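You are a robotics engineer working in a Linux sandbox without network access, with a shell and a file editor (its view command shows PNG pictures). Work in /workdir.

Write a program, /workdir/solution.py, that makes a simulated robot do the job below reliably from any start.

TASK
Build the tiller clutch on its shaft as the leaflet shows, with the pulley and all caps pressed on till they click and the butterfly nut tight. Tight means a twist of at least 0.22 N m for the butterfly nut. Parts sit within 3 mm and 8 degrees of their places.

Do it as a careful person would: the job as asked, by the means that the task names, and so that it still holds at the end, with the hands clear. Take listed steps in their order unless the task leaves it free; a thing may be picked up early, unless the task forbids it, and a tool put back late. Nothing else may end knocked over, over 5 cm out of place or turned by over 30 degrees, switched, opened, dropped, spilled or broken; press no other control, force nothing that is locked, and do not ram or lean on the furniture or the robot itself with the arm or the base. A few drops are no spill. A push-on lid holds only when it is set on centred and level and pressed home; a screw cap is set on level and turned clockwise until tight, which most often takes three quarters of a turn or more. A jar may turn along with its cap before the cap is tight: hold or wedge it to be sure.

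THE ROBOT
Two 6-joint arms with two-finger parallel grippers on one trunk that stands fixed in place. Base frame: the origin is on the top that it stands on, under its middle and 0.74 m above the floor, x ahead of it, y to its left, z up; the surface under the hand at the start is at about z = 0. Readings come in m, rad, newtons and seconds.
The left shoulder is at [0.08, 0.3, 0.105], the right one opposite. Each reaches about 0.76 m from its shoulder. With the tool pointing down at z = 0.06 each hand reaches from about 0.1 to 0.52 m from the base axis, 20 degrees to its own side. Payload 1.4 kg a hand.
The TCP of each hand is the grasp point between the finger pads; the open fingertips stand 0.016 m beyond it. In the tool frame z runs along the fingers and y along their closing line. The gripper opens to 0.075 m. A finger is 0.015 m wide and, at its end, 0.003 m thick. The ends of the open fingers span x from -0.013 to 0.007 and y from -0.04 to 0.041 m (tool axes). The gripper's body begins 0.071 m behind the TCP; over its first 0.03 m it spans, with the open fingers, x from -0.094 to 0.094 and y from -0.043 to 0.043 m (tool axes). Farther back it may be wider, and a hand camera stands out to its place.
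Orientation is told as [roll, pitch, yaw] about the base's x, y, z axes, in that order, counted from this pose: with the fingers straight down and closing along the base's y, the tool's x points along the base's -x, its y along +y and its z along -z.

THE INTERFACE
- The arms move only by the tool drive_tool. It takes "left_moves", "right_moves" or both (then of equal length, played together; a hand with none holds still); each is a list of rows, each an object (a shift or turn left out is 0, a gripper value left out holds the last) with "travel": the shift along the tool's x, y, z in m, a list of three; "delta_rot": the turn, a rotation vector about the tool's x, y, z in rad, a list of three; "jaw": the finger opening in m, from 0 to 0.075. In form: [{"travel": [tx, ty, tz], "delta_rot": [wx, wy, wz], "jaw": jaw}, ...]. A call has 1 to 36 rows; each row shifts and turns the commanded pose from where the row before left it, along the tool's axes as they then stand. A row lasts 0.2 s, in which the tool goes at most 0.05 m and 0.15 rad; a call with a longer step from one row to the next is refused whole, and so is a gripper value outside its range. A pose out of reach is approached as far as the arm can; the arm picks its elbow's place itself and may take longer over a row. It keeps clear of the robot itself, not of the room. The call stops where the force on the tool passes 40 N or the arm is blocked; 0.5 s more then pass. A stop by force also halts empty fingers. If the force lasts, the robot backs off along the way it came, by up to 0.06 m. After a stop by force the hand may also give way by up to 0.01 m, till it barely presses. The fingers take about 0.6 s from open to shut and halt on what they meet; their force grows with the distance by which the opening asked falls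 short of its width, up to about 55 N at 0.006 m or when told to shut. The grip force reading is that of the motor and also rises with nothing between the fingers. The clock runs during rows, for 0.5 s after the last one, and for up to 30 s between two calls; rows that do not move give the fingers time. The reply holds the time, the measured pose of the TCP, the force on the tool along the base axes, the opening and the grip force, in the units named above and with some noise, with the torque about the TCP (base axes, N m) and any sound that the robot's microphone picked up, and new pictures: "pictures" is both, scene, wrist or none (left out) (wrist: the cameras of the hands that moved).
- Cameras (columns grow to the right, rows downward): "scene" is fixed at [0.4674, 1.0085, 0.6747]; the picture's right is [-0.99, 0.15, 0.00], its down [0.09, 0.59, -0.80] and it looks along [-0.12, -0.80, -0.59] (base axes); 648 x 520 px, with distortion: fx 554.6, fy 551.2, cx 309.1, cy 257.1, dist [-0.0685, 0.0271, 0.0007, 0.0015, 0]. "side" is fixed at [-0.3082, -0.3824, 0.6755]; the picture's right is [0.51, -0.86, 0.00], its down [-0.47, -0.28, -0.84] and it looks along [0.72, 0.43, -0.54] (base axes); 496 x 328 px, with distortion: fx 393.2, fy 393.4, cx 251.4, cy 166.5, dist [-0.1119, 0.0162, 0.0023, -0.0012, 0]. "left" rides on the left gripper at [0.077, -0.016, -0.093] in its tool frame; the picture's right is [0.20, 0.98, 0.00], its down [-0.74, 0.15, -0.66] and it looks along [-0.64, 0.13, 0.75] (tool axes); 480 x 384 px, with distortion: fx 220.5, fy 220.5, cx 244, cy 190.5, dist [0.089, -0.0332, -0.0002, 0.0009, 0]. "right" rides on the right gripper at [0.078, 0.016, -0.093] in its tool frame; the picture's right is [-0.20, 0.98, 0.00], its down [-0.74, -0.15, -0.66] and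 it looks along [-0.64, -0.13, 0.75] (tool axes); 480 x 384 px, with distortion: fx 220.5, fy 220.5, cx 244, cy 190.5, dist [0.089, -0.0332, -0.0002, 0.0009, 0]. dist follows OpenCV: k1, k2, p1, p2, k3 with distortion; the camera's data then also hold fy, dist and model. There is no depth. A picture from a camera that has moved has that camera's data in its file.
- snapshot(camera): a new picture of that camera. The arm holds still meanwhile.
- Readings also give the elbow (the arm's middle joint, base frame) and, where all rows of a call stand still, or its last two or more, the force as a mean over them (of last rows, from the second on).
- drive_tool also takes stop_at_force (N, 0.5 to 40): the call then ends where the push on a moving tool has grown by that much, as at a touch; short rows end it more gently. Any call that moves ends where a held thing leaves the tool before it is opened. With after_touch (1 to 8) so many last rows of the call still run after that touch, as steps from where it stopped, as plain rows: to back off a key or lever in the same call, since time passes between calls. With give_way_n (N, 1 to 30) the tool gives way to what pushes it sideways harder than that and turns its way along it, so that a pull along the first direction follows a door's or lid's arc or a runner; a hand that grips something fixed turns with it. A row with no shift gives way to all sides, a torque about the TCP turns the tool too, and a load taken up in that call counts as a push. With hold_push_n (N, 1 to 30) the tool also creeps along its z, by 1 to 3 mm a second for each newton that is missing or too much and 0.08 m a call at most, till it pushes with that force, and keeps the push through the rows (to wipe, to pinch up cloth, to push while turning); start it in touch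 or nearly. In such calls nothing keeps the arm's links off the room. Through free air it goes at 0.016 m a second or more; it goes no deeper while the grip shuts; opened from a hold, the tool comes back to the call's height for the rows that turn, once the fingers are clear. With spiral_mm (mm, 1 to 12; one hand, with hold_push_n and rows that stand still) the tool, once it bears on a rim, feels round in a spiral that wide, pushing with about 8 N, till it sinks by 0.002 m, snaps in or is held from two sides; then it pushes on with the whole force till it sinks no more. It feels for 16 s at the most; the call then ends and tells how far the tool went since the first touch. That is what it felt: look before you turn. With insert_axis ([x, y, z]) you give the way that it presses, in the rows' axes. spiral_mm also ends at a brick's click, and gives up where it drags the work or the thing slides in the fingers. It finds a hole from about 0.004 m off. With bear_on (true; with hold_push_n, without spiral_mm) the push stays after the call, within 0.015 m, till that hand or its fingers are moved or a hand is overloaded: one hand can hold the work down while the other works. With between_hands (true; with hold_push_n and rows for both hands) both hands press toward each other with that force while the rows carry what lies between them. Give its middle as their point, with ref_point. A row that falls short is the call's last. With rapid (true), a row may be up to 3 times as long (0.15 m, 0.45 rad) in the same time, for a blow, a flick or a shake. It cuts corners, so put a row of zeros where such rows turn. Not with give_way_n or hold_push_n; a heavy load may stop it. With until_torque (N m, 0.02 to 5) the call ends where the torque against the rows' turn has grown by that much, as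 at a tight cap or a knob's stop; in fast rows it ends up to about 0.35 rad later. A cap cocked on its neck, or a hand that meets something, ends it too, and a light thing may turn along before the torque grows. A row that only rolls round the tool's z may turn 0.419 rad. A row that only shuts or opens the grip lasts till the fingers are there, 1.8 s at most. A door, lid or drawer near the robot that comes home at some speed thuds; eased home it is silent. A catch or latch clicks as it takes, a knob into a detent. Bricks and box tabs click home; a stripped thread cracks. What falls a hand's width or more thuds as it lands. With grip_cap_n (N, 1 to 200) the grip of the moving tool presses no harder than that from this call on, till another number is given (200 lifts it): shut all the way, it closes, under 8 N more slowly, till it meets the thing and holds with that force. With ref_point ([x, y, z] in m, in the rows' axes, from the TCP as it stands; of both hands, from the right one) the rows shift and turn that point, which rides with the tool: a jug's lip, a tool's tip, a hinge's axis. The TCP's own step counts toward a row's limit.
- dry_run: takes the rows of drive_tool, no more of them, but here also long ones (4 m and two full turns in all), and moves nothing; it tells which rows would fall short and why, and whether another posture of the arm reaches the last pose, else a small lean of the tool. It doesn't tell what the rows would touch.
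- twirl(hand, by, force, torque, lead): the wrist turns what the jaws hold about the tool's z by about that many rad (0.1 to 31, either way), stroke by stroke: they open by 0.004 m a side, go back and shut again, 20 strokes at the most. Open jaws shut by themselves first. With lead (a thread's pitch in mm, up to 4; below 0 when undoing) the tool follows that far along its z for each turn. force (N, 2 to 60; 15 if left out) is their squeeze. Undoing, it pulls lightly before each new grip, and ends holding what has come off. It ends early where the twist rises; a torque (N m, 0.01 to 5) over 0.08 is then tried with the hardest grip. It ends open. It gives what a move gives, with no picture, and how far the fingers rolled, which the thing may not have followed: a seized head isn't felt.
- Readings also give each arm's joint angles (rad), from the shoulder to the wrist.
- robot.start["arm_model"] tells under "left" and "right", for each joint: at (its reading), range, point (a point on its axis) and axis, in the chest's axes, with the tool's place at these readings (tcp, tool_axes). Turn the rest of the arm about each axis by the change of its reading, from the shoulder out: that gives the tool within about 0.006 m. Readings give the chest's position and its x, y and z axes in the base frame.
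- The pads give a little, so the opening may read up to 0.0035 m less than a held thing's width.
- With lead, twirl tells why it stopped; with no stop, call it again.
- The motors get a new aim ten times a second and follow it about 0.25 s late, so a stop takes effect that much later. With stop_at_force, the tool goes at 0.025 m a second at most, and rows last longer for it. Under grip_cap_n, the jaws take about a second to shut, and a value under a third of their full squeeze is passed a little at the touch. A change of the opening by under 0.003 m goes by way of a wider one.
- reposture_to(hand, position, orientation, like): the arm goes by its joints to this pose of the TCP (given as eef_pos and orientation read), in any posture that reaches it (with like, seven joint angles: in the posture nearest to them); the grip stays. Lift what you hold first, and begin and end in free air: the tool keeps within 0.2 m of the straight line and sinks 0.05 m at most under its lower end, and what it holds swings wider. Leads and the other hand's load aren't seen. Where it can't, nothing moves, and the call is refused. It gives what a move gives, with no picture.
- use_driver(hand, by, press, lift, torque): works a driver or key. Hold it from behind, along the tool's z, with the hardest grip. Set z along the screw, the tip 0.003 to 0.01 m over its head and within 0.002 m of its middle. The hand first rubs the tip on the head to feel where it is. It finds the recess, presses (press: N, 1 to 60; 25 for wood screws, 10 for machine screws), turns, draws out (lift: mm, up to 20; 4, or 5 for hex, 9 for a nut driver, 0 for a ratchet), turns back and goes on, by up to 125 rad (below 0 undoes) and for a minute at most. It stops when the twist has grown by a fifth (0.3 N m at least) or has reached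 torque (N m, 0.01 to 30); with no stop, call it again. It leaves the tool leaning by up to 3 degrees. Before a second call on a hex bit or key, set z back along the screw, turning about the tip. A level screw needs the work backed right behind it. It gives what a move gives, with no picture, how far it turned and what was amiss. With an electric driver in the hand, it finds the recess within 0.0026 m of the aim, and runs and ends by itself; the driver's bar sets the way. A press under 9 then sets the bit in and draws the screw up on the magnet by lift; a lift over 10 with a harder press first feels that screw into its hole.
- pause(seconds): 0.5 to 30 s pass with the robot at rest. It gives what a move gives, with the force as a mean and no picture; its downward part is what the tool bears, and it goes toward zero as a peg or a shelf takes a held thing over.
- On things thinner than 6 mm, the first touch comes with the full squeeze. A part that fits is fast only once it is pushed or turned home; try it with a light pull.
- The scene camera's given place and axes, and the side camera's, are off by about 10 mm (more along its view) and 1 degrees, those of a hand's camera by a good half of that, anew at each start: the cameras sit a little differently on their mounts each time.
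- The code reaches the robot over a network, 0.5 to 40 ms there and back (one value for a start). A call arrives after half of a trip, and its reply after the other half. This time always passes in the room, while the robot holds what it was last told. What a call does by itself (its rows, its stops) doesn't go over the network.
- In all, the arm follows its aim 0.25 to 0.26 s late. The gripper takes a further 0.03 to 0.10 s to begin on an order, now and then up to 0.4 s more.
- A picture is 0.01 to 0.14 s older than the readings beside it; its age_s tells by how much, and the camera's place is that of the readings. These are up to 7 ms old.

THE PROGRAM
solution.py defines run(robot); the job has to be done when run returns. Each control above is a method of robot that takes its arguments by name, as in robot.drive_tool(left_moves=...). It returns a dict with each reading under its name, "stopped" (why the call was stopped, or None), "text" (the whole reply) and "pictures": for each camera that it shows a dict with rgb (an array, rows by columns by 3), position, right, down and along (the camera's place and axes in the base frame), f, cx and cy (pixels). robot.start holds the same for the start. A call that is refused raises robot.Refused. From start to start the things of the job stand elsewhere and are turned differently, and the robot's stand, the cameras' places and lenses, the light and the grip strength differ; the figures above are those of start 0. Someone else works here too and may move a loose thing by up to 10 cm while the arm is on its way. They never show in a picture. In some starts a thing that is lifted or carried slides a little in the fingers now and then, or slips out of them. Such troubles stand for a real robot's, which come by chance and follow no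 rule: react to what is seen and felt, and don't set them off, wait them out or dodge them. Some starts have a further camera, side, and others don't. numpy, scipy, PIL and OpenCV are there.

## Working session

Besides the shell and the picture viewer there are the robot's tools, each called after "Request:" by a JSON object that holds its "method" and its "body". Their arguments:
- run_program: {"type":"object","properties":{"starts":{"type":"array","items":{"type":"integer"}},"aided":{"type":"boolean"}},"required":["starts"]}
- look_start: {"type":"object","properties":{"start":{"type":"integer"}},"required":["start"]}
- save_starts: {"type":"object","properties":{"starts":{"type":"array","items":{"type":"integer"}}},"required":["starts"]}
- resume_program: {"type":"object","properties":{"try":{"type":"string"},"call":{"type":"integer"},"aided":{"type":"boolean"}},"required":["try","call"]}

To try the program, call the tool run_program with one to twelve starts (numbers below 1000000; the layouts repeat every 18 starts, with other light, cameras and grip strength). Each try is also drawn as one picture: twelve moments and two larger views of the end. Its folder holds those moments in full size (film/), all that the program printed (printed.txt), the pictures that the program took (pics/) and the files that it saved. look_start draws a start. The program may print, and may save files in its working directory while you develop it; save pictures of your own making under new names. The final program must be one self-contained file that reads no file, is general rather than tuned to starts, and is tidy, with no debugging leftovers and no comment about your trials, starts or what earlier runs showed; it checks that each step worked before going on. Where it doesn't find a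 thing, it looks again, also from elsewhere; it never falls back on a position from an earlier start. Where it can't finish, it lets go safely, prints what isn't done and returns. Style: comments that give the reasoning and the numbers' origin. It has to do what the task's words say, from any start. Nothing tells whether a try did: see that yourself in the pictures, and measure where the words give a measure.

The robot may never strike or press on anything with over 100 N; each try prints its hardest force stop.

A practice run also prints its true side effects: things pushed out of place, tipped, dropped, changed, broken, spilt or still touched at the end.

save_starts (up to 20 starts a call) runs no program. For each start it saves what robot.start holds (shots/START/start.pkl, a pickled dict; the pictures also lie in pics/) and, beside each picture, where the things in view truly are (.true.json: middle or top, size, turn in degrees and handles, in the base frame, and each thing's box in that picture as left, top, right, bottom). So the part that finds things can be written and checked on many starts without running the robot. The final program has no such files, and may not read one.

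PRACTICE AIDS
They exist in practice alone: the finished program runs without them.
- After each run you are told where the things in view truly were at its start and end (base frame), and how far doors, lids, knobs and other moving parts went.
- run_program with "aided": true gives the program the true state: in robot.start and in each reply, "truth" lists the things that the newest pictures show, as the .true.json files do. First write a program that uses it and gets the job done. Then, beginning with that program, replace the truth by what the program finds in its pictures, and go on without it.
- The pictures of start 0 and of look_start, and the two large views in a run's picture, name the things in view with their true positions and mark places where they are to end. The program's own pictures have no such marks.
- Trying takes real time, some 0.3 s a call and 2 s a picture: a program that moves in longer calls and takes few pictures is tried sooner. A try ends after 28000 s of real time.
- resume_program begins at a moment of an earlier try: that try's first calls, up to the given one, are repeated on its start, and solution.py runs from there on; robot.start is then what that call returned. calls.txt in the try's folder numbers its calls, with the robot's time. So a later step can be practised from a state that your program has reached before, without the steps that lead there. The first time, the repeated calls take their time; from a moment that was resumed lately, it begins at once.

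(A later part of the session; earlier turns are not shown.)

```bash
cd /workdir; cat src/80_planning.py src/85_handling.py
```

```text
# --------------------------------------------------------------------------------------------
# Choosing grips. The farther out, the more the hand has to be tipped to reach; a part keeps that
# tip in the fingers, so the grip has to suit both the place where it lies and its seat.
# --------------------------------------------------------------------------------------------

# The hand comes down on a part from this high, and opens this much wider than the part.
APPROACH = 0.045
SPARE = 0.016


def strain(arm, tools, solids, opening, rise, leniency=0.0):
    """How awkward tool poses and the way straight up from them are; infinite where impossible."""
    flat_tools = tools.reshape(-1, 4, 4)
    q = arm.solve(shift(z=rise * np.array([[0], [0.4], [1]])) @ flat_tools)
    room = np.minimum(leeway(q), np.nan_to_num(q[..., 2] - STRAIGHT_ELBOW) / 2).min(0)
    able = room > 0.025
    q = q[:, able]
    gap = gaps(arm, q, solids, opening, enough=0.015, alone=True)
    gap = gap.reshape(3, -1, gap.shape[1]).min(0)
    centres, radii = balls_at(arm, q[0], opening)
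    height = centres[..., Z] - radii
    body = np.minimum(np.minimum(gap, height)[:, :FINGER_BALLS].min(1) + 3 * MM, (flat_tools[able] @ FINGER_HEELS)[:, Z, 3])
    # The room in mm around the body, around the fingers and under them. A daring hand may graze things.
    rooms = np.array([body, gap[:, FINGER_BALLS:].min(1), height[:, FINGER_BALLS:].min(1) + 3 * MM]) / MM
    closeness = [5, 7, 2] @ (1 / np.maximum(rooms, 1)) + 2 * np.maximum(1 - rooms, 0).sum(0)
    closeness[rooms.min(0) < 1 - 0.5 * arm.link.daring - leniency] = np.inf
    lean = np.pi - lean_of(flat_tools[able])
    cost = np.full(len(flat_tools), np.inf)
    cost[able] = closeness + 0.08 / room[able] + 0.1 * abs(q[0, :, 5]) + 2 * lean**2
    return cost.reshape(tools.shape[:-2])


def detour_strain(thing):
    """What it counts to put a part down and take it anew; more if that hasn't helped, or it is to be tipped anyway."""
    return 6.0 * (1 + thing.detours + bool(thing.kind.turns))


def table_strain(bench, arm, thing, hold, tools, leniency=0.0):
    return strain(arm, shift(z=hold.sink) @ tools, bench.solids([thing], close=True), hold.opening(SPARE), APPROACH, leniency)


def free_spots(bench, thing, kind, count):
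    """Poses (spot, turn) for a kind on the table where it is known to be bare and both arms reach well."""
    spots = flat(*combinations(np.arange(0.14, 0.55, 0.04), np.arange(-0.6, 0.61, 0.04)))
    room = np.min([distance_to(solid, spots[:, :3, 3] + [0, 0, 5 * MM]) for solid in bench.solids([thing], close=True)], 0)
    unseen = np.array([np.minimum(bench.chance[cells_from(spot[:3, 3]) < 0.06], 1).mean() for spot in spots])
    reach = np.sort([abs(apart(spots, FEET[worker.side]) - 0.36) for worker in bench.workers], 0)
    rank = reach[0] + 0.5 * reach[-1] - 4 * np.minimum(room, 0.11) + 0.5 * unseen + 9 * ~bench.on_table(spots[:, :3, 3], 0.1)
    return spots[np.argsort(rank)[:count], None] @ turn(Z, ROUND[::2]) @ shift(-kind.middle[X, 3])


def goals_for(bench, thing, step):
    """The poses that a part may be carried to next: its seats or, if it has to be righted first, the table."""
    kind = thing.kind
    goals = free_spots(bench, thing, kind.toward, 8).reshape(-1, 4, 4) if kind.turns else bench.free_seats(step)
    return goals @ kind.righted


def goal_strain(bench, arm, thing, step, grasps):
    """The strain at each goal with each grasp."""
    # The fingertips are meant to end next to the part below, so the last 5 mm to a seat aren't looked at.
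    low, high = (0, APPROACH) if thing.kind.turns else (5 * MM, step.rise + HOVER)
    tools = (shift(z=low) @ goals_for(bench, thing, step))[:, None] @ grasps
    cost = strain(arm, tools, bench.solids([thing], close=True), thing.kind.holds[0].opening(SPARE / 2), high - low)
    # Tipped by over 0.6 rad, the camera sees the held part almost edge on, and misjudges its distance by 3 mm or so.
    return cost if thing.kind.turns else cost + 75 * np.maximum(np.pi - lean_of(tools) - 0.6, 0)


# grasp is the tool's pose in the part's frame, once that has been given a turn that leaves the part alike.
Plan = namedtuple("Plan", "strain thing arm hold grasp turn", defaults=[np.eye(4)])


def reluctance(bench, arm, failures, shape):
    """With each failure of an arm it is liked less, and chance has more of a say in the choice."""
    return failures.count(arm) + 0.4 * len(failures) * bench.random.uniform(size=shape)


def choose_grasp(bench, step, failures=()):
    """The easiest way to take a part for a step."""
    kind = min((thing.kind for thing in bench.loose(step.kind)), key=lambda kind: kind.turns)
    things = [thing for thing in bench.loose() if thing.kind is kind]
    turns, plans = turn(Z, kind.alike)[:, None], []
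    for arm in bench.workers:
        seating = goal_strain(bench, arm, things[0], step, kind.holds[0].grasps).min(0)
        for thing in things:
            for hold, onward in zip(kind.holds, (np.minimum(seating, detour_strain(thing)), detour_strain(thing))):
                cost = table_strain(bench, arm, thing, hold, thing.pose @ turns @ hold.grasps) + onward
                cost += reluctance(bench, arm, failures, cost.shape)
                alike, grasp = np.unravel_index(cost.argmin(), cost.shape)
                plans.append(Plan(cost.min(), thing, arm, hold, hold.grasps[grasp], turns[alike, 0]))
    return min(plans, key=lambda plan: plan.strain)


def choose_spot(bench, arm, thing, hold, step):
    """A pose on the table for a held part, from where it is easy to take it on to its seat."""
    spots = free_spots(bench, thing, thing.kind, 20)
    final, onward = thing.kind.holds[0], []
    for taker in bench.workers:
        seating = np.minimum(goal_strain(bench, taker, thing, step, final.grasps).min(0), 50)
        good = np.argsort(seating)[: 9 if thing.kind.turns else 3]
        onward.append((table_strain(bench, taker, thing, final, spots[:, :, None] @ final.grasps[good]) + seating[good]).min(-1))
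    onward = np.minimum(np.min(onward, 0), 100)
    if len(thing.kind.alike) > 2:
        onward = onward.min(1, keepdims=True)
    cost = table_strain(bench, arm, thing, hold, spots @ inverse(thing.grip)) + onward
    return cost.min(), spots[np.unravel_index(cost.argmin(), cost.shape)]
# --------------------------------------------------------------------------------------------
# Handling the parts.
# --------------------------------------------------------------------------------------------

# Where to aim a part that catches on its pin, in turn. Play and chamfers forgive about 0.8 mm.
# Along x, which is the camera's line of sight, the part's place in the fingers is the least sure.
LATTICE = np.array([(1.3 * (i + j / 2), 1.13 * j) for i in range(-4, 5) for j in range(-2, 3)]) * MM
NUDGES = LATTICE[np.argsort(length(LATTICE * [0.6, 1]), kind="stable")[[0, *range(21)]]]
# Fingers that have closed to less than this hold nothing.
EMPTY = 1.5 * MM


class Errand:
    """One arm's work on one part."""

    def __init__(self, bench, step, plan):
        self.bench, self.step, self.kind = bench, step, plan.thing.kind
        self.thing, self.arm, self.hold, self.grasp = plan.thing, plan.arm, plan.hold, plan.grasp
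        self.thing.pose = self.thing.pose @ plan.turn

    def carry_out(self):
        """Takes the part and fits or rights it, or puts it down for a better grip."""
        self.take()
        costs = goal_strain(self.bench, self.arm, self.thing, self.step, inverse(self.thing.grip))
        goal = goals_for(self.bench, self.thing, self.step)[costs.argmin()]
        if self.hold is not self.kind.holds[0] or costs.min() > 1.5 * detour_strain(self.thing):
            self.put_down()
        elif self.kind.turns:
            self.set_down(goal, arrived=True)
        else:
            self.install(goal)

    def tool_for(self, pose, height=0.0):
        """The tool's pose that has the held part so high over a pose."""
        return shift(z=height) @ pose @ inverse(self.thing.grip)

    def miss(self, pose):
        """How far the held part's middle is from where it would be at a pose."""
        return ((self.arm.tool @ self.thing.grip - pose) @ self.kind.middle)[:3, 3]

    def confirm(self):
        """A last look before reaching down, as someone may have moved the part."""
        bench, thing = self.bench, self.thing
        view, before = self.arm.look(), thing.middle
        seen = refit(view, self.kind, thing.pose, 0.018)
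        note("confirm", view, self.kind.shape, thing.pose, Fit(seen.pose, 0, 0, seen.merit, 0))  #D
        # What is known of the part stands unless this picture plainly speaks for something else.
        thing.merit = seen.merit + 0.08 - length((view.pose - before)[:3, 3])
        if seen.merit > 0.45:
            thing.move_to(seen.pose)
        bench.notice(view)
        if thing not in bench.things or thing.kind is not self.kind:
            raise Setback(f"the {self.kind.name} is no longer there")
        if refit(view, self.kind, thing.pose, 2 * MM).merit < 0.45:
            bench.forget(thing)
            raise Setback(f"the {self.kind.name} doesn't show where it was")
        if apart(thing.middle, before) > 0.008 or length(between(before, thing.middle)[3:]) > 10 * DEG:
            raise Setback(f"the {self.kind.name} lies differently than it seemed")

    def hover_over(self, tool, opening):
        """Goes over a pose; the second, short move lets the arm stop swinging before a picture."""
        over = shift(z=APPROACH) @ tool
        self.bench.make_way_for(self.arm)
        self.arm.set_jaw(opening)
        self.bench.travel(self.arm, self.arm.solve(over))
        self.arm.slide(over, 0.2)

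    def take(self):
        arm, thing = self.arm, self.thing
        self.hover_over(thing.pose @ self.grasp, self.hold.opening(SPARE))
        self.confirm()
        tool = thing.pose @ self.grasp
        if not np.isfinite(table_strain(self.bench, arm, thing, self.hold, tool, leniency=1)):
            raise Setback(f"the {self.kind.name} needs another grip than it seemed")
        arm.settle(shift(z=0.02) @ tool)
        if arm.settle(tool) > 4 * MM:
            raise Setback(f"the {arm.side} hand doesn't get down to the {self.kind.name}")
        arm.set_jaw(0, grip_cap_n=200)
        note("closed", (between(tool, arm.tool)[:3] / MM).round(1), arm.opening)  #D
        if not self.holds():
            self.let_go(thing.pose, APPROACH)
            self.bench.forget(thing)
            raise Setback(f"the fingers didn't get the {self.kind.name}")
        # The fingers centre what they close on.
        thing.grip = shift(y=-between(arm.tool, tool)[Y]) @ inverse(arm.tool) @ thing.pose
        arm.burden = self.kind.weight
        arm.slide(shift(z=APPROACH) @ tool)
        self.check_grip(5, 2)

    def holds(self):
        """The pads give, so the opening reads up to 3.5 mm under the part's width. For a detour any grip will do."""
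        least = self.hold.width - 4 * MM if self.hold is self.kind.holds[0] else EMPTY
        return least < self.arm.opening < self.hold.width + 1.6 * MM

    def fit_grip(self, view, ahead, down, tip=0.0):
        """Seeks the held part so far ahead or back and down (mm), and tipped so far between the pads.

        Gives the merit of the fit and the grip that it shows, but for any tip.
        """
        guess, tool = self.arm.tool @ self.thing.grip, inverse(self.thing.grip)
        pads = shift(*(tool @ shift(z=0.01))[:3, 3]) @ turn(Z, yaw_of(tool))
        shaft = posts_in(guess, self.bench.base, SHAFT)

        def shape(eye):
            return unhidden(eye, (self.kind.shape if self.kind is NUT else self.kind.outline)(eye), shaft)

        x, z, angle = combinations(np.arange(-ahead, ahead + 1), np.arange(-down, min(down, 2) + 1), np.arange(-tip, tip + 0.01, 0.1))
        poses = guess @ pads @ shift(x * MM, 0, z * MM) @ turn(Y, angle) @ inverse(pads)
        doubt = spread(np.array([1 + ahead / 3, 0.35, 0.7 + down / 3]) * MM, [0.005, 0.005 + tip / 2, 0.015], pads)
        fit = view.fit(shape, guess, doubt, (3, 2, 2), poses[view.scan(shape, poses).argmax()])
        note("wide" if tip else "grip", view, shape, guess, fit)  #D
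        x, y, z, _, _, yaw = between(guess @ pads, fit.pose @ pads)
        return fit.score / self.kind.par, self.thing.grip @ pads @ flat(x, y, yaw, z) @ inverse(pads)

    def check_grip(self, ahead=0, down=0):
        """Looks how the part sits in the fingers, and whether it has slid. Gives the picture."""
        thing = self.thing
        if not self.holds():
            raise Setback(f"the {self.kind.name} has slipped")
        view = self.arm.look()
        merit, grip = self.fit_grip(view, ahead, down)
        wide_merit, wide_grip = self.fit_grip(view, 9, 18, 0.3)
        if wide_merit > max(merit + 0.2, 0.62) and length((wide_grip - thing.grip)[:3, 3]) > 3.5 * MM:
            thing.grip = wide_grip
            raise Setback(f"the {self.kind.name} has slid in the fingers")
        if merit > 0.6:
            thing.grip = grip
        thing.pose = self.arm.tool @ thing.grip
        return view

    def let_go(self, pose, rise, arrived=False):
        """Leaves the part at a pose; if it has arrived at its goal, it is righted there."""
        arm, thing = self.arm, self.thing
        arm.burden = 0
        arm.bear()
        arm.set_jaw(self.hold.opening(SPARE / 2))
        thing.pose, thing.grip = pose, None
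        if arrived:
            thing.kind, thing.pose, thing.detours = self.kind.toward, pose @ inverse(self.kind.righted), 0
        arm.slide(shift(z=rise) @ arm.tool)

    def put_down(self):
        """Sets the part on a free spot of the table, to be taken anew."""
        cost, spot = choose_spot(self.bench, self.arm, self.thing, self.hold, self.step)
        if not np.isfinite(cost):
            raise Setback(f"there is no place to put the {self.kind.name} down")
        self.thing.detours += 1
        self.set_down(spot)

    def set_down(self, spot, arrived=False):
        self.bench.travel(self.arm, self.arm.solve(self.tool_for(spot, APPROACH)), self.thing)
        self.arm.slide(self.tool_for(spot, 0.012))
        if self.arm.opening < EMPTY:
            raise Setback(f"the {self.kind.name} has slipped out of the fingers")
        self.arm.slide(self.tool_for(spot, -2 * MM), 0.2, free=False)
        note("down", (self.miss(spot) / MM).round(1), self.arm.force)  #D
        self.let_go(spot, APPROACH, arrived)

    def regain(self, seat):
        """A part that has slipped out over its seat may have dropped onto it, so the fingers feel for it there."""
        if not self.holds():
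            self.arm.set_jaw(self.hold.opening(SPARE / 2))
            self.feed(shift(z=self.step.proud + 0.5 * MM) @ seat)
            self.arm.set_jaw(0)
        if not self.holds():
            self.arm.set_jaw(self.hold.opening(SPARE / 2))
            raise Setback(f"the {self.kind.name} has slipped out of the fingers")

    def feed(self, seat, aside=(0, 0)):
        """Lowers the part in short steps, so that it never presses hard, as far as it goes."""
        while True:
            goal = max(self.miss(seat)[Z] - 0.01, -2 * MM)
            self.arm.slide(shift(*aside) @ self.tool_for(seat, goal), 0.15, free=False)
            height = self.miss(seat)[Z]
            if not 0.5 * MM < height < goal + 4 * MM or goal <= -2 * MM or self.arm.opening < self.hold.width - 4 * MM:
                return height

    def press(self, seat, clicks):
        """Presses harder and harder till the count of clicks is reached; they take about 12 N.

        The count has to stand with the fingers open. A part that is home without that is taken a
        little higher and pressed again, since the fingertips may have borne on what lies below it.
        """
        arm, thing, link = self.arm, self.thing, self.bench.link
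        for higher in (1.5 * MM, 2.5 * MM, 0):
            for push in (10, 16, 22):
                if link.clicks < clicks:
                    arm.bear(push)
            # Some push stays, as fingers that lift or twist a clicked part pop it off.
            arm.bear(3)
            # A part that is caught on the top of its pin would topple if it were let go.
            if link.clicks < clicks and (self.miss(seat)[Z] > 2 * MM or not self.holds()):
                return False
            pose = arm.tool @ thing.grip
            arm.set_jaw(self.hold.opening(SPARE / 2))
            if link.clicks >= clicks:
                return True
            arm.slide(shift(z=(pose @ self.grasp - arm.tool)[Z, 3] + higher) @ arm.tool, 0.15, free=False)
            arm.set_jaw(0)
            thing.grip = inverse(arm.tool) @ pose
            note("regrip", (between(pose @ self.grasp, arm.tool)[:3] / MM).round(1), arm.opening)  #D
        if self.kind is PULLEY:
            thing.kind = PULLEY_UPSIDE_DOWN
        raise Setback(f"the {self.kind.name} goes home without a click")

    def bring_over(self, seat):
        """Takes the held part to just over the top of its pin. Gives the seat as it shows from there."""
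        bench, arm, over = self.bench, self.arm, self.step.rise + HOVER
        try:
            bench.travel(arm, arm.solve(self.tool_for(seat, over + 5 * MM)), self.thing)
            arm.slide(self.tool_for(seat, over), 0.2)
            seat = bench.base_in(self.check_grip()) @ inverse(bench.base) @ seat
            arm.settle(self.tool_for(seat, self.step.rise + 4 * MM))
        except Setback:
            # Only a part that has slipped out right over its seat is still felt for there.
            arm.bear()
            if arm.opening > EMPTY or length(self.miss(seat)[:2]) > 8 * MM:
                raise
        return seat

    def install(self, seat):
        """Brings the held part over its seat and down onto it, and lets go."""
        arm, thing, step = self.arm, self.thing, self.step
        clicks, seat, trim = self.bench.link.clicks + 1, self.bring_over(seat), np.zeros(2)
        for nudge in NUDGES @ seat[:2, :2].T:
            self.regain(seat)
            height = self.feed(seat, nudge + trim)
            if not self.holds():
                continue
            note("fed", (self.miss(seat) / MM).round(1), arm.force)  #D
            trim = np.clip(trim + 0.7 * (nudge - self.miss(seat)[:2]), -3 * MM, 3 * MM)
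            if height < step.slack and (not step.clicks or self.press(seat, clicks)):
                break
            arm.slide(self.tool_for(seat, min(height, step.rise) + 8 * MM), 0.3, free=False)
        else:
            raise Setback(f"the {self.kind.name} doesn't go on")
        note("seated", (self.miss(seat) / MM).round(1))  #D
        thing.fitted = True
        self.let_go(seat, step.rise + HOVER - self.miss(seat)[Z], arrived=True)

    def back_off(self):
        arm, thing = self.arm, self.thing
        arm.bear()
        clear = SHAFT_TOP * MM + HOVER if apart(arm.tool, self.bench.base) < 0.07 else APPROACH
        rise = clear - (arm.tool @ (FINGERTIPS if thing.grip is None else thing.grip))[Z, 3]
        if rise > 0:
            arm.slide(shift(z=rise) @ arm.tool, free=False)

    def recover(self):
        """After a setback: gets the hand clear, and the part back on the table or off the list."""
        arm, thing = self.arm, self.thing
        for remedy in (self.back_off, self.put_down, self.put_down, self.set_down_here):
            if thing.grip is not None and (arm.opening < EMPTY or arm.jaw):
                self.bench.forget(thing, line(thing.pose, arm.tool @ thing.grip))
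                self.bench.dropped, thing.grip = self.kind.upright, None
            if thing.grip is None:
                arm.burden = 0
            if thing.grip is not None or remedy == self.back_off:
                try:
                    remedy()
                except Setback as setback:
                    print(f"Recovering by other means, as {setback}.")

    def set_down_here(self):
        """The last resort: lowers the part onto whatever is below it."""
        pose = self.arm.tool @ self.thing.grip
        self.feed(shift(z=-pose[Z, 3]) @ pose)
        self.bench.forget(self.thing, [pose])
        self.let_go(pose, APPROACH)
```

```bash
cd /workdir; cat src/30_views.py src/50_finding.py
```

```text
# --------------------------------------------------------------------------------------------
# Pictures: fitting shapes to them.
# --------------------------------------------------------------------------------------------

# From RGB to brightness, blue against red, and green against purple.
OPPONENT = np.float32([[0.3, 0.5, 0.2], [-0.7, 0.0, 0.7], [-0.35, 0.7, -0.35]])

Fit = namedtuple("Fit", "pose spread information score count")


def sample(image, pixels, method=cv2.INTER_LINEAR):
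    pixels = np.float32(pixels)
    return cv2.remap(image, pixels[..., 0], pixels[..., 1], method, borderMode=cv2.BORDER_REPLICATE)


def contrast(change, kind):
    """How strongly a change of colour, going outward over an edge, is of the kind expected."""
    size = length(change)
    choices = [size, np.where(change[..., 1] > 0, size, 0), -change[..., 0], change[..., 0], change[..., 0]]
    return np.choose(kind.astype(int), choices)


class View:
    """A picture with its lens, the camera's pose in the room, and where the hand doesn't hide it."""

    def __init__(self, picture, pose=None):
        self.rgb = np.asarray(picture["rgb"], np.uint8)
        self.focal = np.array([picture["f"], picture.get("fy", picture["f"])])
        self.centre = np.array([picture["cx"], picture["cy"]])
        self.bend = np.array(picture.get("dist", np.zeros(5)), float)
        if pose is None:
            pose = shift(*picture["position"])
            axes = np.transpose([picture["right"], picture["down"], picture["along"]])
            pose[:3, :3] = Rotation.from_matrix(axes).as_matrix()
        self.pose = pose
        self.colours = cv2.GaussianBlur(np.float32(self.rgb), (0, 0), 0.6) @ OPPONENT.T
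        self.clear = np.zeros(self.rgb.shape[:2], np.uint8)
        self.clear[3:-3, 3:-3] = 1

    def pixels(self, pose, points):
        """Where points that are given in the frame pose show in the picture."""
        local = carry(inverse(self.pose) @ pose, points)
        depth = np.maximum(local[..., Z], 1e-4)
        x, y = local[..., X] / depth, local[..., Y] / depth
        # The lens polynomial only holds inside the picture (r2 < 2), so it is frozen beyond.
        r2 = np.minimum(x * x + y * y, 2.5)
        k1, k2, p1, p2, k3 = self.bend
        gain = 1 + r2 * (k1 + r2 * (k2 + r2 * k3)) + 2 * (p1 * y + p2 * x) * (r2 < 2.5)
        return np.stack([x * gain + p2 * r2, y * gain + p1 * r2], -1) * self.focal + self.centre

    def on_level(self, pixels, z):
        """The points of the room at height z that show at these pixels; NaN above the horizon."""
        lens = np.r_[np.c_[np.diag(self.focal), self.centre], [[0, 0, 1]]]
        rays = cv2.undistortPoints(np.reshape(pixels, (-1, 1, 2)).astype(float), lens, self.bend)[:, 0]
        rays = np.c_[rays, np.ones(len(rays))] @ self.pose[:3, :3].T
        fall = np.where(rays[:, Z] < -0.05, rays[:, Z], np.nan)
        return self.pose[:3, 3] + rays * ((z - self.pose[Z, 3]) / fall)[:, None]

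    def shows(self, pixels):
        seen = sample(self.clear, np.reshape(pixels, (-1, pixels.shape[-2], 2)), cv2.INTER_NEAREST)
        return seen.reshape(pixels.shape[:-1]) > 0

    def edges(self, shape, pose):
        """A shape's edges as seen from here, in metres."""
        return shape((inverse(pose) @ self.pose)[:3, 3] / MM) * [MM, MM, MM, 1, 1, 1, 1]

    def trace(self, pose, edges):
        """The pixels of edges and the outward normals there."""
        at = self.pixels(pose, edges[:, :3])
        way = unit(self.pixels(pose, edges[:, :3] + 1e-4 * edges[:, 3:6]) - at)
        return at, way[..., ::-1] * [-1, 1]

    def scan(self, shape, poses, blur=1.2):
        """A rough score for each of many poses that differ too little to show other edges."""
        edges = self.edges(shape, poses[len(poses) // 2])
        if not len(edges):
            return np.zeros(len(poses))
        edges = edges[:: len(edges) // 100 + 1]
        at, normal = self.trace(poses, edges)
        soft = cv2.GaussianBlur(self.colours, (0, 0), blur)
        change = sample(soft, at + blur * normal) - sample(soft, at - blur * normal)
        strength = contrast(change, edges[:, 6])
        seen = self.shows(at)
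        return (seen * strength / (abs(strength) + 15)).sum(1) / np.maximum(seen.sum(1), 0.6 * seen.shape[1])

    def match(self, at, normal, kind, reach):
        """For each edge point: how many pixels outward the picture's edge lies, and its weight."""
        steps = np.arange(-reach - 1, reach + 1.01, 0.5)
        across = at[:, None] + steps[:, None] * normal[:, None]
        beside = 0.7 * normal[:, None, ::-1] * [1, -1]
        profile = sum(sample(self.colours, across + side * beside, cv2.INTER_CUBIC) for side in (-1, 1)) / 2
        strength = contrast(profile[:, 2:] - profile[:, :-2], kind[:, None])
        before, here, after = strength[:, :-2], strength[:, 1:-1], strength[:, 2:]
        nearness = np.exp(-((steps[2:-2] / reach) ** 2))
        merit = np.where((here >= before) & (here > after) & (here > 3), np.minimum(here, 40), 0) * nearness
        best = np.arange(len(at)), merit.argmax(1)
        before, here, after = before[best], here[best], after[best]
        offset = steps[2:-2][best[1]] + 0.25 * (before - after) / np.minimum(before - 2 * here + after, -1e-6)
        found = merit[best] > 0
        return np.where(found, offset, 0), np.where(found, here**2 / (here**2 + 64), 0)

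    def fit(self, shape, guess, doubt, reaches=(5, 3, 2, 2), first=None):
        """Fits a shape's pose to the picture, given a guess with the covariance doubt.

        The score is the share of the shape's visible edges that the picture bears out.
        """
        prior = np.linalg.inv(doubt + 1e-12 * np.eye(6))
        pose = guess if first is None else first
        for reach in reaches:
            edges = self.edges(shape, pose)
            at, normal = self.trace(pose, edges)
            seen = self.shows(at) if len(at) else np.zeros(0, bool)
            if seen.sum() < 8:
                return Fit(guess, doubt, np.zeros((6, 6)), 0.0, 0)
            edges, at, normal = edges[seen], at[seen], normal[seen]
            offset, weight = self.match(at, normal, edges[:, 6], reach)
            moved = self.pixels(pose @ shift(*(1e-6 * np.eye(3))), edges[:, :3])
            gain = ((moved - at) * normal).sum(-1).T / 1e-6
            gain = np.c_[gain, np.cross(edges[:, :3], gain)]
            pull, step = prior @ between(guess, pose), np.zeros(6)
            for tolerance in reach * np.array([1, 0.5, 0.3, 0.25]):
                trust = weight / (1 + ((offset - gain @ step) / tolerance) ** 2)
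                information = (gain.T * trust) @ gain / EDGE_NOISE**2
                step = np.linalg.solve(information + prior, gain.T @ (trust * offset) / EDGE_NOISE**2 - pull)
            pose = pose @ motion(step)
        score = np.mean(weight * np.exp(-(((offset - gain @ step) / 0.9) ** 2)))
        return Fit(pose, np.linalg.inv(information + prior), information, score, len(at))


# Edges are found to 0.25 px, but neighbours err alike, so each one counts for less.
EDGE_NOISE = 0.7
# --------------------------------------------------------------------------------------------
# Finding things on the table.
# --------------------------------------------------------------------------------------------


def tints(view):
    """Log brightness, warmth (red over blue) and redness (red over green), against the table's.

    The table is the bluest large area of any picture, and its hue is even through shadows, so
    it takes out each camera's exposure and colour cast.
    """
    red, green, blue = np.moveaxis(np.log(cv2.GaussianBlur(np.float32(view.rgb), (0, 0), 0.7) + 8), 2, 0)
    tint = np.dstack([(red + green) / 2, red - blue, red - green])
    some = cv2.blur(tint, (7, 7))[::4, ::4][view.clear[::4, ::4] > 0]
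    some = some[some[:, 0] >= min(np.log(55), some[:, 0].max())]
    return tint - np.median(some[some[:, 1] < np.percentile(some[:, 1], 3) + 0.12], 0)


def base_guesses(view):
    """The likeliest places of the base: a grey plate with table round it and a white label."""
    cell = 4 * MM
    x, y = np.meshgrid(np.arange(0, 0.9, cell), np.arange(-0.7, 0.7, cell), indexing="ij")
    pixels = view.pixels(np.eye(4), np.dstack([x, y, 0 * x + 8 * MM]))
    bright, warm, _ = np.moveaxis(sample(tints(view), pixels), 2, 0)
    seen = view.shows(pixels)
    table = seen & (warm < 0.1) & (bright > -0.7)
    grey = seen & (warm > 0.1) & (warm < 0.6) & (bright > -0.9) & (bright < 0.2)
    white = seen & (warm > 0.1) & (bright > 0.15)
    steps = np.arange(-32, 33) * cell / MM
    yaws = np.arange(0, 360, 7.5) * DEG
    scores = []
    for yaw in yaws:
        ahead = steps[:, None] * np.cos(yaw) + steps * np.sin(yaw)
        aside = steps * np.cos(yaw) - steps[:, None] * np.sin(yaw)
        beyond = np.maximum(abs(ahead) - 70, abs(aside) - 75)
        label = (abs(ahead + 61) < 8) & (abs(aside) < 42)
        zones = ((table, abs(beyond - 10) < 7), (grey, (abs(beyond + 11) < 9) & ~label), (white, label))
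        shares = [cv2.filter2D(np.float32(mask), -1, np.float32(zone) / zone.sum()) for mask, zone in zones]
        scores.append(shares[0] * shares[1] * (0.3 + shares[2]))
    scores = np.array(scores)
    for _ in range(2):
        k, i, j = np.unravel_index(scores.argmax(), scores.shape)
        if scores[k, i, j] > 0.05:
            yield flat(x[i, j], y[i, j], yaws[k])
        scores[:, np.hypot(x - x[i, j], y - y[i, j]) < 0.08] = 0


def seek_base(view, guess, doubt, shape=base_shape):
    """Fits the base where the guess may be some centimetres and degrees off."""
    poses = guess @ flat(*combinations(*[np.arange(-42, 43, 3) * MM] * 2, np.arange(-9, 10, 3) * DEG))
    first = poses[view.scan(shape, poses, 2.5).argmax()]
    return view.fit(shape, guess, doubt, (8, 8, 6, 4, 3, 2, 2), first)


def find_base(view, aim):
    """The best fit of the base in a view, or None. The plate looks much alike from all four sides."""
    guesses = [guess @ turn(Z, quarter * np.pi / 2) for guess in base_guesses(view) for quarter in range(4)]
    doubts = [spread(0.012, aim, inverse(guess) @ view.pose) + spread([0.03, 0.03, 0], [0, 0, 0.2]) for guess in guesses]
    fits = [seek_base(view, guess, doubt) for guess, doubt in zip(guesses, doubts)]
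    return max((fit for fit in fits if fit.count > 250), key=lambda fit: fit.score, default=None)


def find_leaflet(views, base):
    """The leaflet stands somewhere behind the base, facing it. Gives its pose and a score.

    Each picture that shows all of the sheet adds about 0.3 to the score.
    """
    plain = [copy(view) for view in views]
    for view in plain:
        # Its print has many straight lines, so it is sought in a picture of paper and not paper.
        bright, warm, _ = np.moveaxis(tints(view), 2, 0)
        paper = np.float32(warm > 0.1) * np.clip(bright + 0.3, 0, 1) * 30
        view.colours = cv2.morphologyEx(paper, cv2.MORPH_CLOSE, np.ones((7, 7)))[..., None] * np.float32([1, 0, 0])
    grid = combinations(np.arange(0.23, 0.37, 0.01), np.arange(-0.3, 0.301, 0.01), np.arange(-111, -68, 3) * DEG)
    poses = base @ flat(*grid)
    for blur, step in ((4.0, 3 * MM), (2.0, 1 * MM), (1.2, 0.0)):
        scores = sum(view.scan(leaflet_shape, poses, blur) for view in plain)
        best = poses[scores.argmax()]
        poses = best @ flat(*combinations(*np.outer([1, 1, 3], np.arange(-5, 6) * step)))
    return best, scores.max()
```

```bash
cd /workdir; cat src/27_kinds.py src/28_steps.py; cat dev/t73.py
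```

```text
ROUND = np.arange(0, 360, 10) * DEG
GREY, YELLOW, RED = range(3)
FINGERTIPS, FINGER_HEELS = shift(z=0.016), shift(-0.098, 0, -0.05)
WIDEST = 0.075


class Hold:
    """A way to hold a part: the width across the grip (mm) and the tool's poses in the part's frame.

    The fingertips go to x, y and z (mm), with the hand at one of the headings (degrees).
    """

    def __init__(self, width, z, headings=0, x=0, y=0):
        # A tipped finger's corner dips and falls behind, so it is held that much higher and farther on.
        pitch = np.arange(-0.6, 0.96, 0.1)
        tipped = shift(5 * MM * np.sin(pitch), 0, FINGER_FRONT * MM * abs(np.sin(pitch))) @ hand_at(0, pitch)
        places = flat(x * MM, y * MM, np.multiply(headings, DEG), z * MM).reshape(-1, 1, 4, 4)
        # Fingertips that go lower than 2.5 mm may touch what the part lies on, and are meant to.
        self.sink = max(2.5 - z, 0) * MM
        self.width, self.grasps = width * MM, (places @ tipped @ inverse(FINGERTIPS)).reshape(-1, 4, 4)

    def opening(self, spare):
        return min(self.width + spare, WIDEST)


class Kind:
    """A kind of part, with sizes in mm in its own frame.

    par: the usual score of its shape in a clear picture. posts: cylinders (x, y, radius, low,
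    high) that enclose it. holds: the first is the one to fit it with. alike: the turns that leave
    it the same. x: where its middle lies. weight: in N, where it is enough to bend the arm.
    """

    def __init__(self, name, shape, par, hue, posts, holds, alike=ROUND, x=0.0, weight=0.0):
        self.name, self.shape, self.par, self.hue, self.posts = name, shape, par, hue, posts
        self.holds, self.alike, self.weight = holds, np.array(alike), weight
        self.middle = shift(x * MM, 0, max(post[-1] for post in posts) * MM / 2)
        self.upright, self.toward, self.turns, self.righted = self, self, 0, np.eye(4)

    def outline(self, eye):
        """Its shape against any background."""
        return self.shape(eye) * [1, 1, 1, 1, 1, 1, 0]


class Fallen(Kind):
    """A part that lies with its middle so high, tipped about y by an angle from the kind toward.

    spin: its turn about its own axis. tip: how far the hand tips it back; close over the table 75
    degrees is the most, and the part falls the rest of the way. turns: the quarter turns that it
    is from upright. righted: its frame in that of toward, once it is tipped back.
    """

    def __init__(self, toward, angle, height, par, holds, alike=(0,), tip=75, spin=0, shape=None):
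        self.lay = shift(z=height * MM) @ turn(Y, angle * DEG) @ turn(Z, spin * DEG) @ inverse(toward.middle)
        self.untipped_shape = shape or toward.shape
        sine, cosine, posts = np.sin(angle * DEG), np.cos(angle * DEG), []
        for x, y, radius, low, high in toward.posts:
            x, y, z = carry(self.lay, np.array([[x, y, (low + high) / 2]]) * MM)[0] / MM
            half = radius * sine + (high - low) / 2 * cosine
            posts.append((x, y, np.hypot(radius, (high - low) / 2 * sine), max(z - half, 0), z + half))
        super().__init__(toward.name, self.tipped_shape, par, toward.hue, posts, holds, alike, weight=toward.weight)
        self.middle = shift(z=height * MM)
        self.upright, self.toward, self.turns = toward.upright, toward, toward.turns + angle // 90
        rim = max(x + radius for x, _, radius, _, _ in toward.posts) * MM - toward.middle[X, 3]
        lift = 0.8 * rim * np.sin(max(angle - tip, 0) * DEG)
        self.righted = shift(z=lift) @ toward.middle @ turn(Z, -spin * DEG) @ turn(Y, -min(tip, angle) * DEG) @ inverse(self.middle)

    def tipped_shape(self, eye):
        edges = self.untipped_shape(carry(inverse(self.lay), eye[None] * MM)[0] / MM)
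        return np.c_[carry(self.lay, edges[:, :3] * MM) / MM, edges[:, 3:6] @ self.lay[:3, :3].T, edges[:, 6]]


def across_shoe(angle, x):
    """The holds across the width of a shoe whose arc has its centre at x and its middle at this angle."""
    return Hold(22, 3, np.add.outer((angle - 90, angle + 90), range(-42, 43, 14)), *arc(33, angle - 42, angle + 42, 6, x).T)


SHOE_POSTS = [(x, y, 11, 0, 13) for x, y in arc(33, -36, 36, 4)]
# Fingers across a shoe's width would foul the shaft, so it is fitted held from end to end.
SHOE_HOLDS = [Hold(64.8, 5, (0, 180), 25.3), across_shoe(0, 0)]
NUT_POSTS = [(0, 0, 9, 0, 12)] + [(x, 0, 3, 3, 22) for x in (-17, -12, 12, 17)]
NUT_HOLDS = [Hold(18, 3, (-18, 0, 18)), Hold(39.3, 7, 90)]
BOARD_POSTS = [(x, y, 16, 0, 10) for x in (-42, -21, 0, 21, 42) for y in (-15, 15)] + [(x, 0, 7, 0, 27) for x in (-28, 28)]
# The washers wait on the shoulders of the board's two pegs.
PEGS = shift(np.array([-28, 28]) * MM, 0, 21 * MM)

SHOE = Kind("shoe", shoe_shape, 0.73, GREY, SHOE_POSTS, SHOE_HOLDS, [0], 25.3, 0.9)
PIN_CAP = Kind("pin cap", pin_cap_shape, 0.86, YELLOW, [(0, 0, 7, 0, 10)], [Hold(14, 3)])
THRUST_WASHER = Kind("thrust washer", thrust_washer_shape, 0.68, YELLOW, [(0, 0, 17, 0, 3)], [Hold(33.5, -2.5)])
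SLEEVE = Kind("bearing sleeve", sleeve_shape, 0.72, YELLOW, [(0, 0, 10, 0, 28)], [Hold(20, 13)])
DRUM = Kind("drum", drum_shape, 0.7, GREY, [(0, 0, 48.5, 0, 26), (0, 0, 15, 26, 50)], [Hold(30, 32)], weight=3.3)
PULLEY = Kind("pulley", pulley_shape, 0.72, GREY, [(0, 0, 28, 0, 18)], [Hold(56, 1)])
TOP_WASHER = Kind("top washer", top_washer_shape, 0.7, GREY, [(0, 0, 14, 0, 3)], [Hold(27, -2.5)])
NUT = Kind("butterfly nut", nut_shape, 0.66, GREY, NUT_POSTS, NUT_HOLDS, [0, np.pi])
THREAD_CAP = Kind("thread cap", thread_cap_shape, 0.86, RED, [(0, 0, 7.5, 0, 14)], [Hold(15, 3.5)])
BOARD = Kind("peg board", board_shape, 0.75, YELLOW, BOARD_POSTS, [Hold(56, 2)], [0, np.pi])

STANDING = [SHOE, PIN_CAP, SLEEVE, DRUM, PULLEY, NUT, THREAD_CAP, BOARD]

EITHER_WAY, CROSSWISE, ANY_WAY = (0, 180), (-90, 90), range(0, 360, 30)
SHOE_ON_BACK = Fallen(SHOE, 90, 18.6, 0.62, [Hold(64.8, 10, EITHER_WAY), Hold(14, 5, CROSSWISE)], tip=60)
PIN_CAP_ON_SIDE = Fallen(PIN_CAP, 90, 6.9, 0.9, [Hold(14, 3, EITHER_WAY), Hold(16, 3, ANY_WAY)], tip=63)
THREAD_CAP_ON_SIDE = Fallen(THREAD_CAP, 90, 7.4, 0.9, [Hold(15, 3, EITHER_WAY), Hold(19, 3, ANY_WAY)], tip=69)
PULLEY_ON_EDGE = Fallen(PULLEY, 90, 28.2, 0.58, [Hold(56, 18, EITHER_WAY), Hold(18, 35, CROSSWISE)], tip=70, shape=pulley_from_side)
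# The pulley only clicks one way up, yet looks the same either way.
PULLEY_UPSIDE_DOWN = Fallen(PULLEY_ON_EDGE, 90, 9, PULLEY.par, [Hold(56, 1, EITHER_WAY)], ROUND, tip=84)
PULLEY_UPSIDE_DOWN.shape, PULLEY_UPSIDE_DOWN.posts = PULLEY.shape, PULLEY.posts
FALLEN = [
    SHOE_ON_BACK,
    PIN_CAP_ON_SIDE,
    THREAD_CAP_ON_SIDE,
    Fallen(SHOE_ON_BACK, 90, 6.5, 0.73, [Hold(64.8, 3, EITHER_WAY), across_shoe(180, 25.3)]),
    Fallen(PIN_CAP_ON_SIDE, 90, 4.7, 0.86, [Hold(14, 1.5, EITHER_WAY)], ROUND),
    Fallen(THREAD_CAP_ON_SIDE, 90, 6.8, 0.86, [Hold(15, 3, EITHER_WAY)], ROUND),
    Fallen(SLEEVE, 90, 9.8, 0.72, [Hold(20, 5, EITHER_WAY), Hold(32, 5, ANY_WAY)], [0, np.pi]),
    Fallen(THRUST_WASHER, 0, 1.5, 0.8, [Hold(33.5, -1)], ROUND),
    Fallen(TOP_WASHER, 0, 1.5, 0.75, [Hold(27, -1)], ROUND),
    PULLEY_ON_EDGE,
    PULLEY_UPSIDE_DOWN,
    # The nut rolls on its hub till one wing or the other meets the table.
    *(Fallen(NUT, 90, 8.6, 0.62, [Hold(38.5, -1, EITHER_WAY, 4), Hold(40, 1, ANY_WAY)], tip=69, spin=spin, shape=nut_from_side) for spin in (70, 110)),
]


def fallen_kinds(upright):
    return [kind for kind in FALLEN if kind.upright is upright]


class Thing:
    """A part: its pose in the room, and in the tool's frame (grip) while it is held.

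    merit tells how good the best picture of it was.
    """

    def __init__(self, kind, pose, merit=0.0):
        self.kind, self.pose, self.merit = kind, pose, merit
        self.grip = None
        self.fitted, self.detours = False, 0

    @property
    def middle(self):
        return self.pose @ self.kind.middle

    def move_to(self, pose):
        """Takes a new pose, of those that look alike the one nearest to the old."""
        poses = pose @ turn(Z, self.kind.alike)
        self.pose = poses[length(between(self.pose, poses)[:, 3:]).argmin()]

    def solids(self):
        return [cylinder(self.pose, *post) for post in self.kind.posts]

    def load(self):
        rims = [np.c_[circle(radius, x, y)[::3], np.full(12, low)] for x, y, radius, low, _ in self.kind.posts]
        return carry(self.grip, np.concatenate(rims) * MM)
class Step:
    """A step of the leaflet: the seats of its parts in the base's frame.

    In mm: their height, the top of the pin or shaft that they go onto, and how far a part stands
    proud of its seat before it is pressed or screwed.
    """

    def __init__(self, kind, height, top, proud=0.0, places=((0, 0),), yaws=0, clicks=False):
        self.kind, self.clicks = kind, clicks
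        self.seats = flat(*np.transpose(places) * MM, np.multiply(yaws, DEG), height * MM)
        self.rise, self.proud = (top - height) * MM, proud * MM
        # A part that halts this high is on. What a loose one can catch on is 10 mm up or more.
        self.slack = (proud + 2.5 if proud else 6.5) * MM


STEPS = [
    Step(SHOE, ROTOR_TOP, PIVOT_TOP, yaws=SHOE_ANGLES),
    Step(PIN_CAP, 58.2, PIVOT_TOP, 2.5, places=PIVOT_PINS, clicks=True),
    Step(THRUST_WASHER, COLLAR_TOP, SHAFT_TOP),
    Step(SLEEVE, 68, SHAFT_TOP),
    Step(DRUM, 45, SHAFT_TOP),
    Step(PULLEY, 71, SHAFT_TOP, 9.5, clicks=True),
    Step(TOP_WASHER, 96.3, SHAFT_TOP),
    Step(NUT, 99.3, SHAFT_TOP, 11.5),
    Step(THREAD_CAP, 114.5, SHAFT_TOP, 3.5, clicks=True),
]
# A part is brought in this far over the top of its pin, which allows for a slide in the fingers.
HOVER = 0.018
from full import *
def views(run,ckn=None):
    """all hand views of a run, posed with the run's calibration"""
    cks=sorted(int(f.split('ck')[-1][:-4]) for f in glob.glob(f'/workdir/runs/{run}/ck*.pkl'))
    b=restore(None,run,ckn or cks[0]); L=pickle.load(open(f'/workdir/runs/{run}/log.pkl','rb')); V={}
    for r in L:
        for a in b.arms:
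            if a.side+'_eef_pos' in r: a.read(r)
            if r['name']=='snapshot' and r['args']['camera']==a.side and 'pictures' in r: V[r['n']]=(a,a.q,a.play,a.opening,r['pictures'][a.side])
    def get(n):
        a,a.q,a.play,a.opening,p=V[n]; return a.look(p)
    return b,sorted(V),get
if __name__=='__main__':
  ims=[]
  for run,ns in (('053_start133',(58,86,172,261,300)),('053_start130',(92,174))):
    b,N,get=views(run)
    for n in ns:
        v=get(n); t=tints(v); out=[]
        for o,h in patches(v,t):
            p=v.on_level(o.mean(0),.01)[0]
            if not length(p-v.pose[:3,3])<SIGHT: continue
            th=recognise(v,o,h,STANDING)
            if th and th.merit>.3:
                out.append((th.kind.name,round(float(th.merit),2)))
                if th.kind is SHOE: ims.append(crop(v,[(SHOE.shape,th.pose)],170,1.4,f'{n} {th.merit:.2f}'))
        print(n,int(np.median(v.colours[...,0][v.clear>0])),out)
  grid(ims,7)
```

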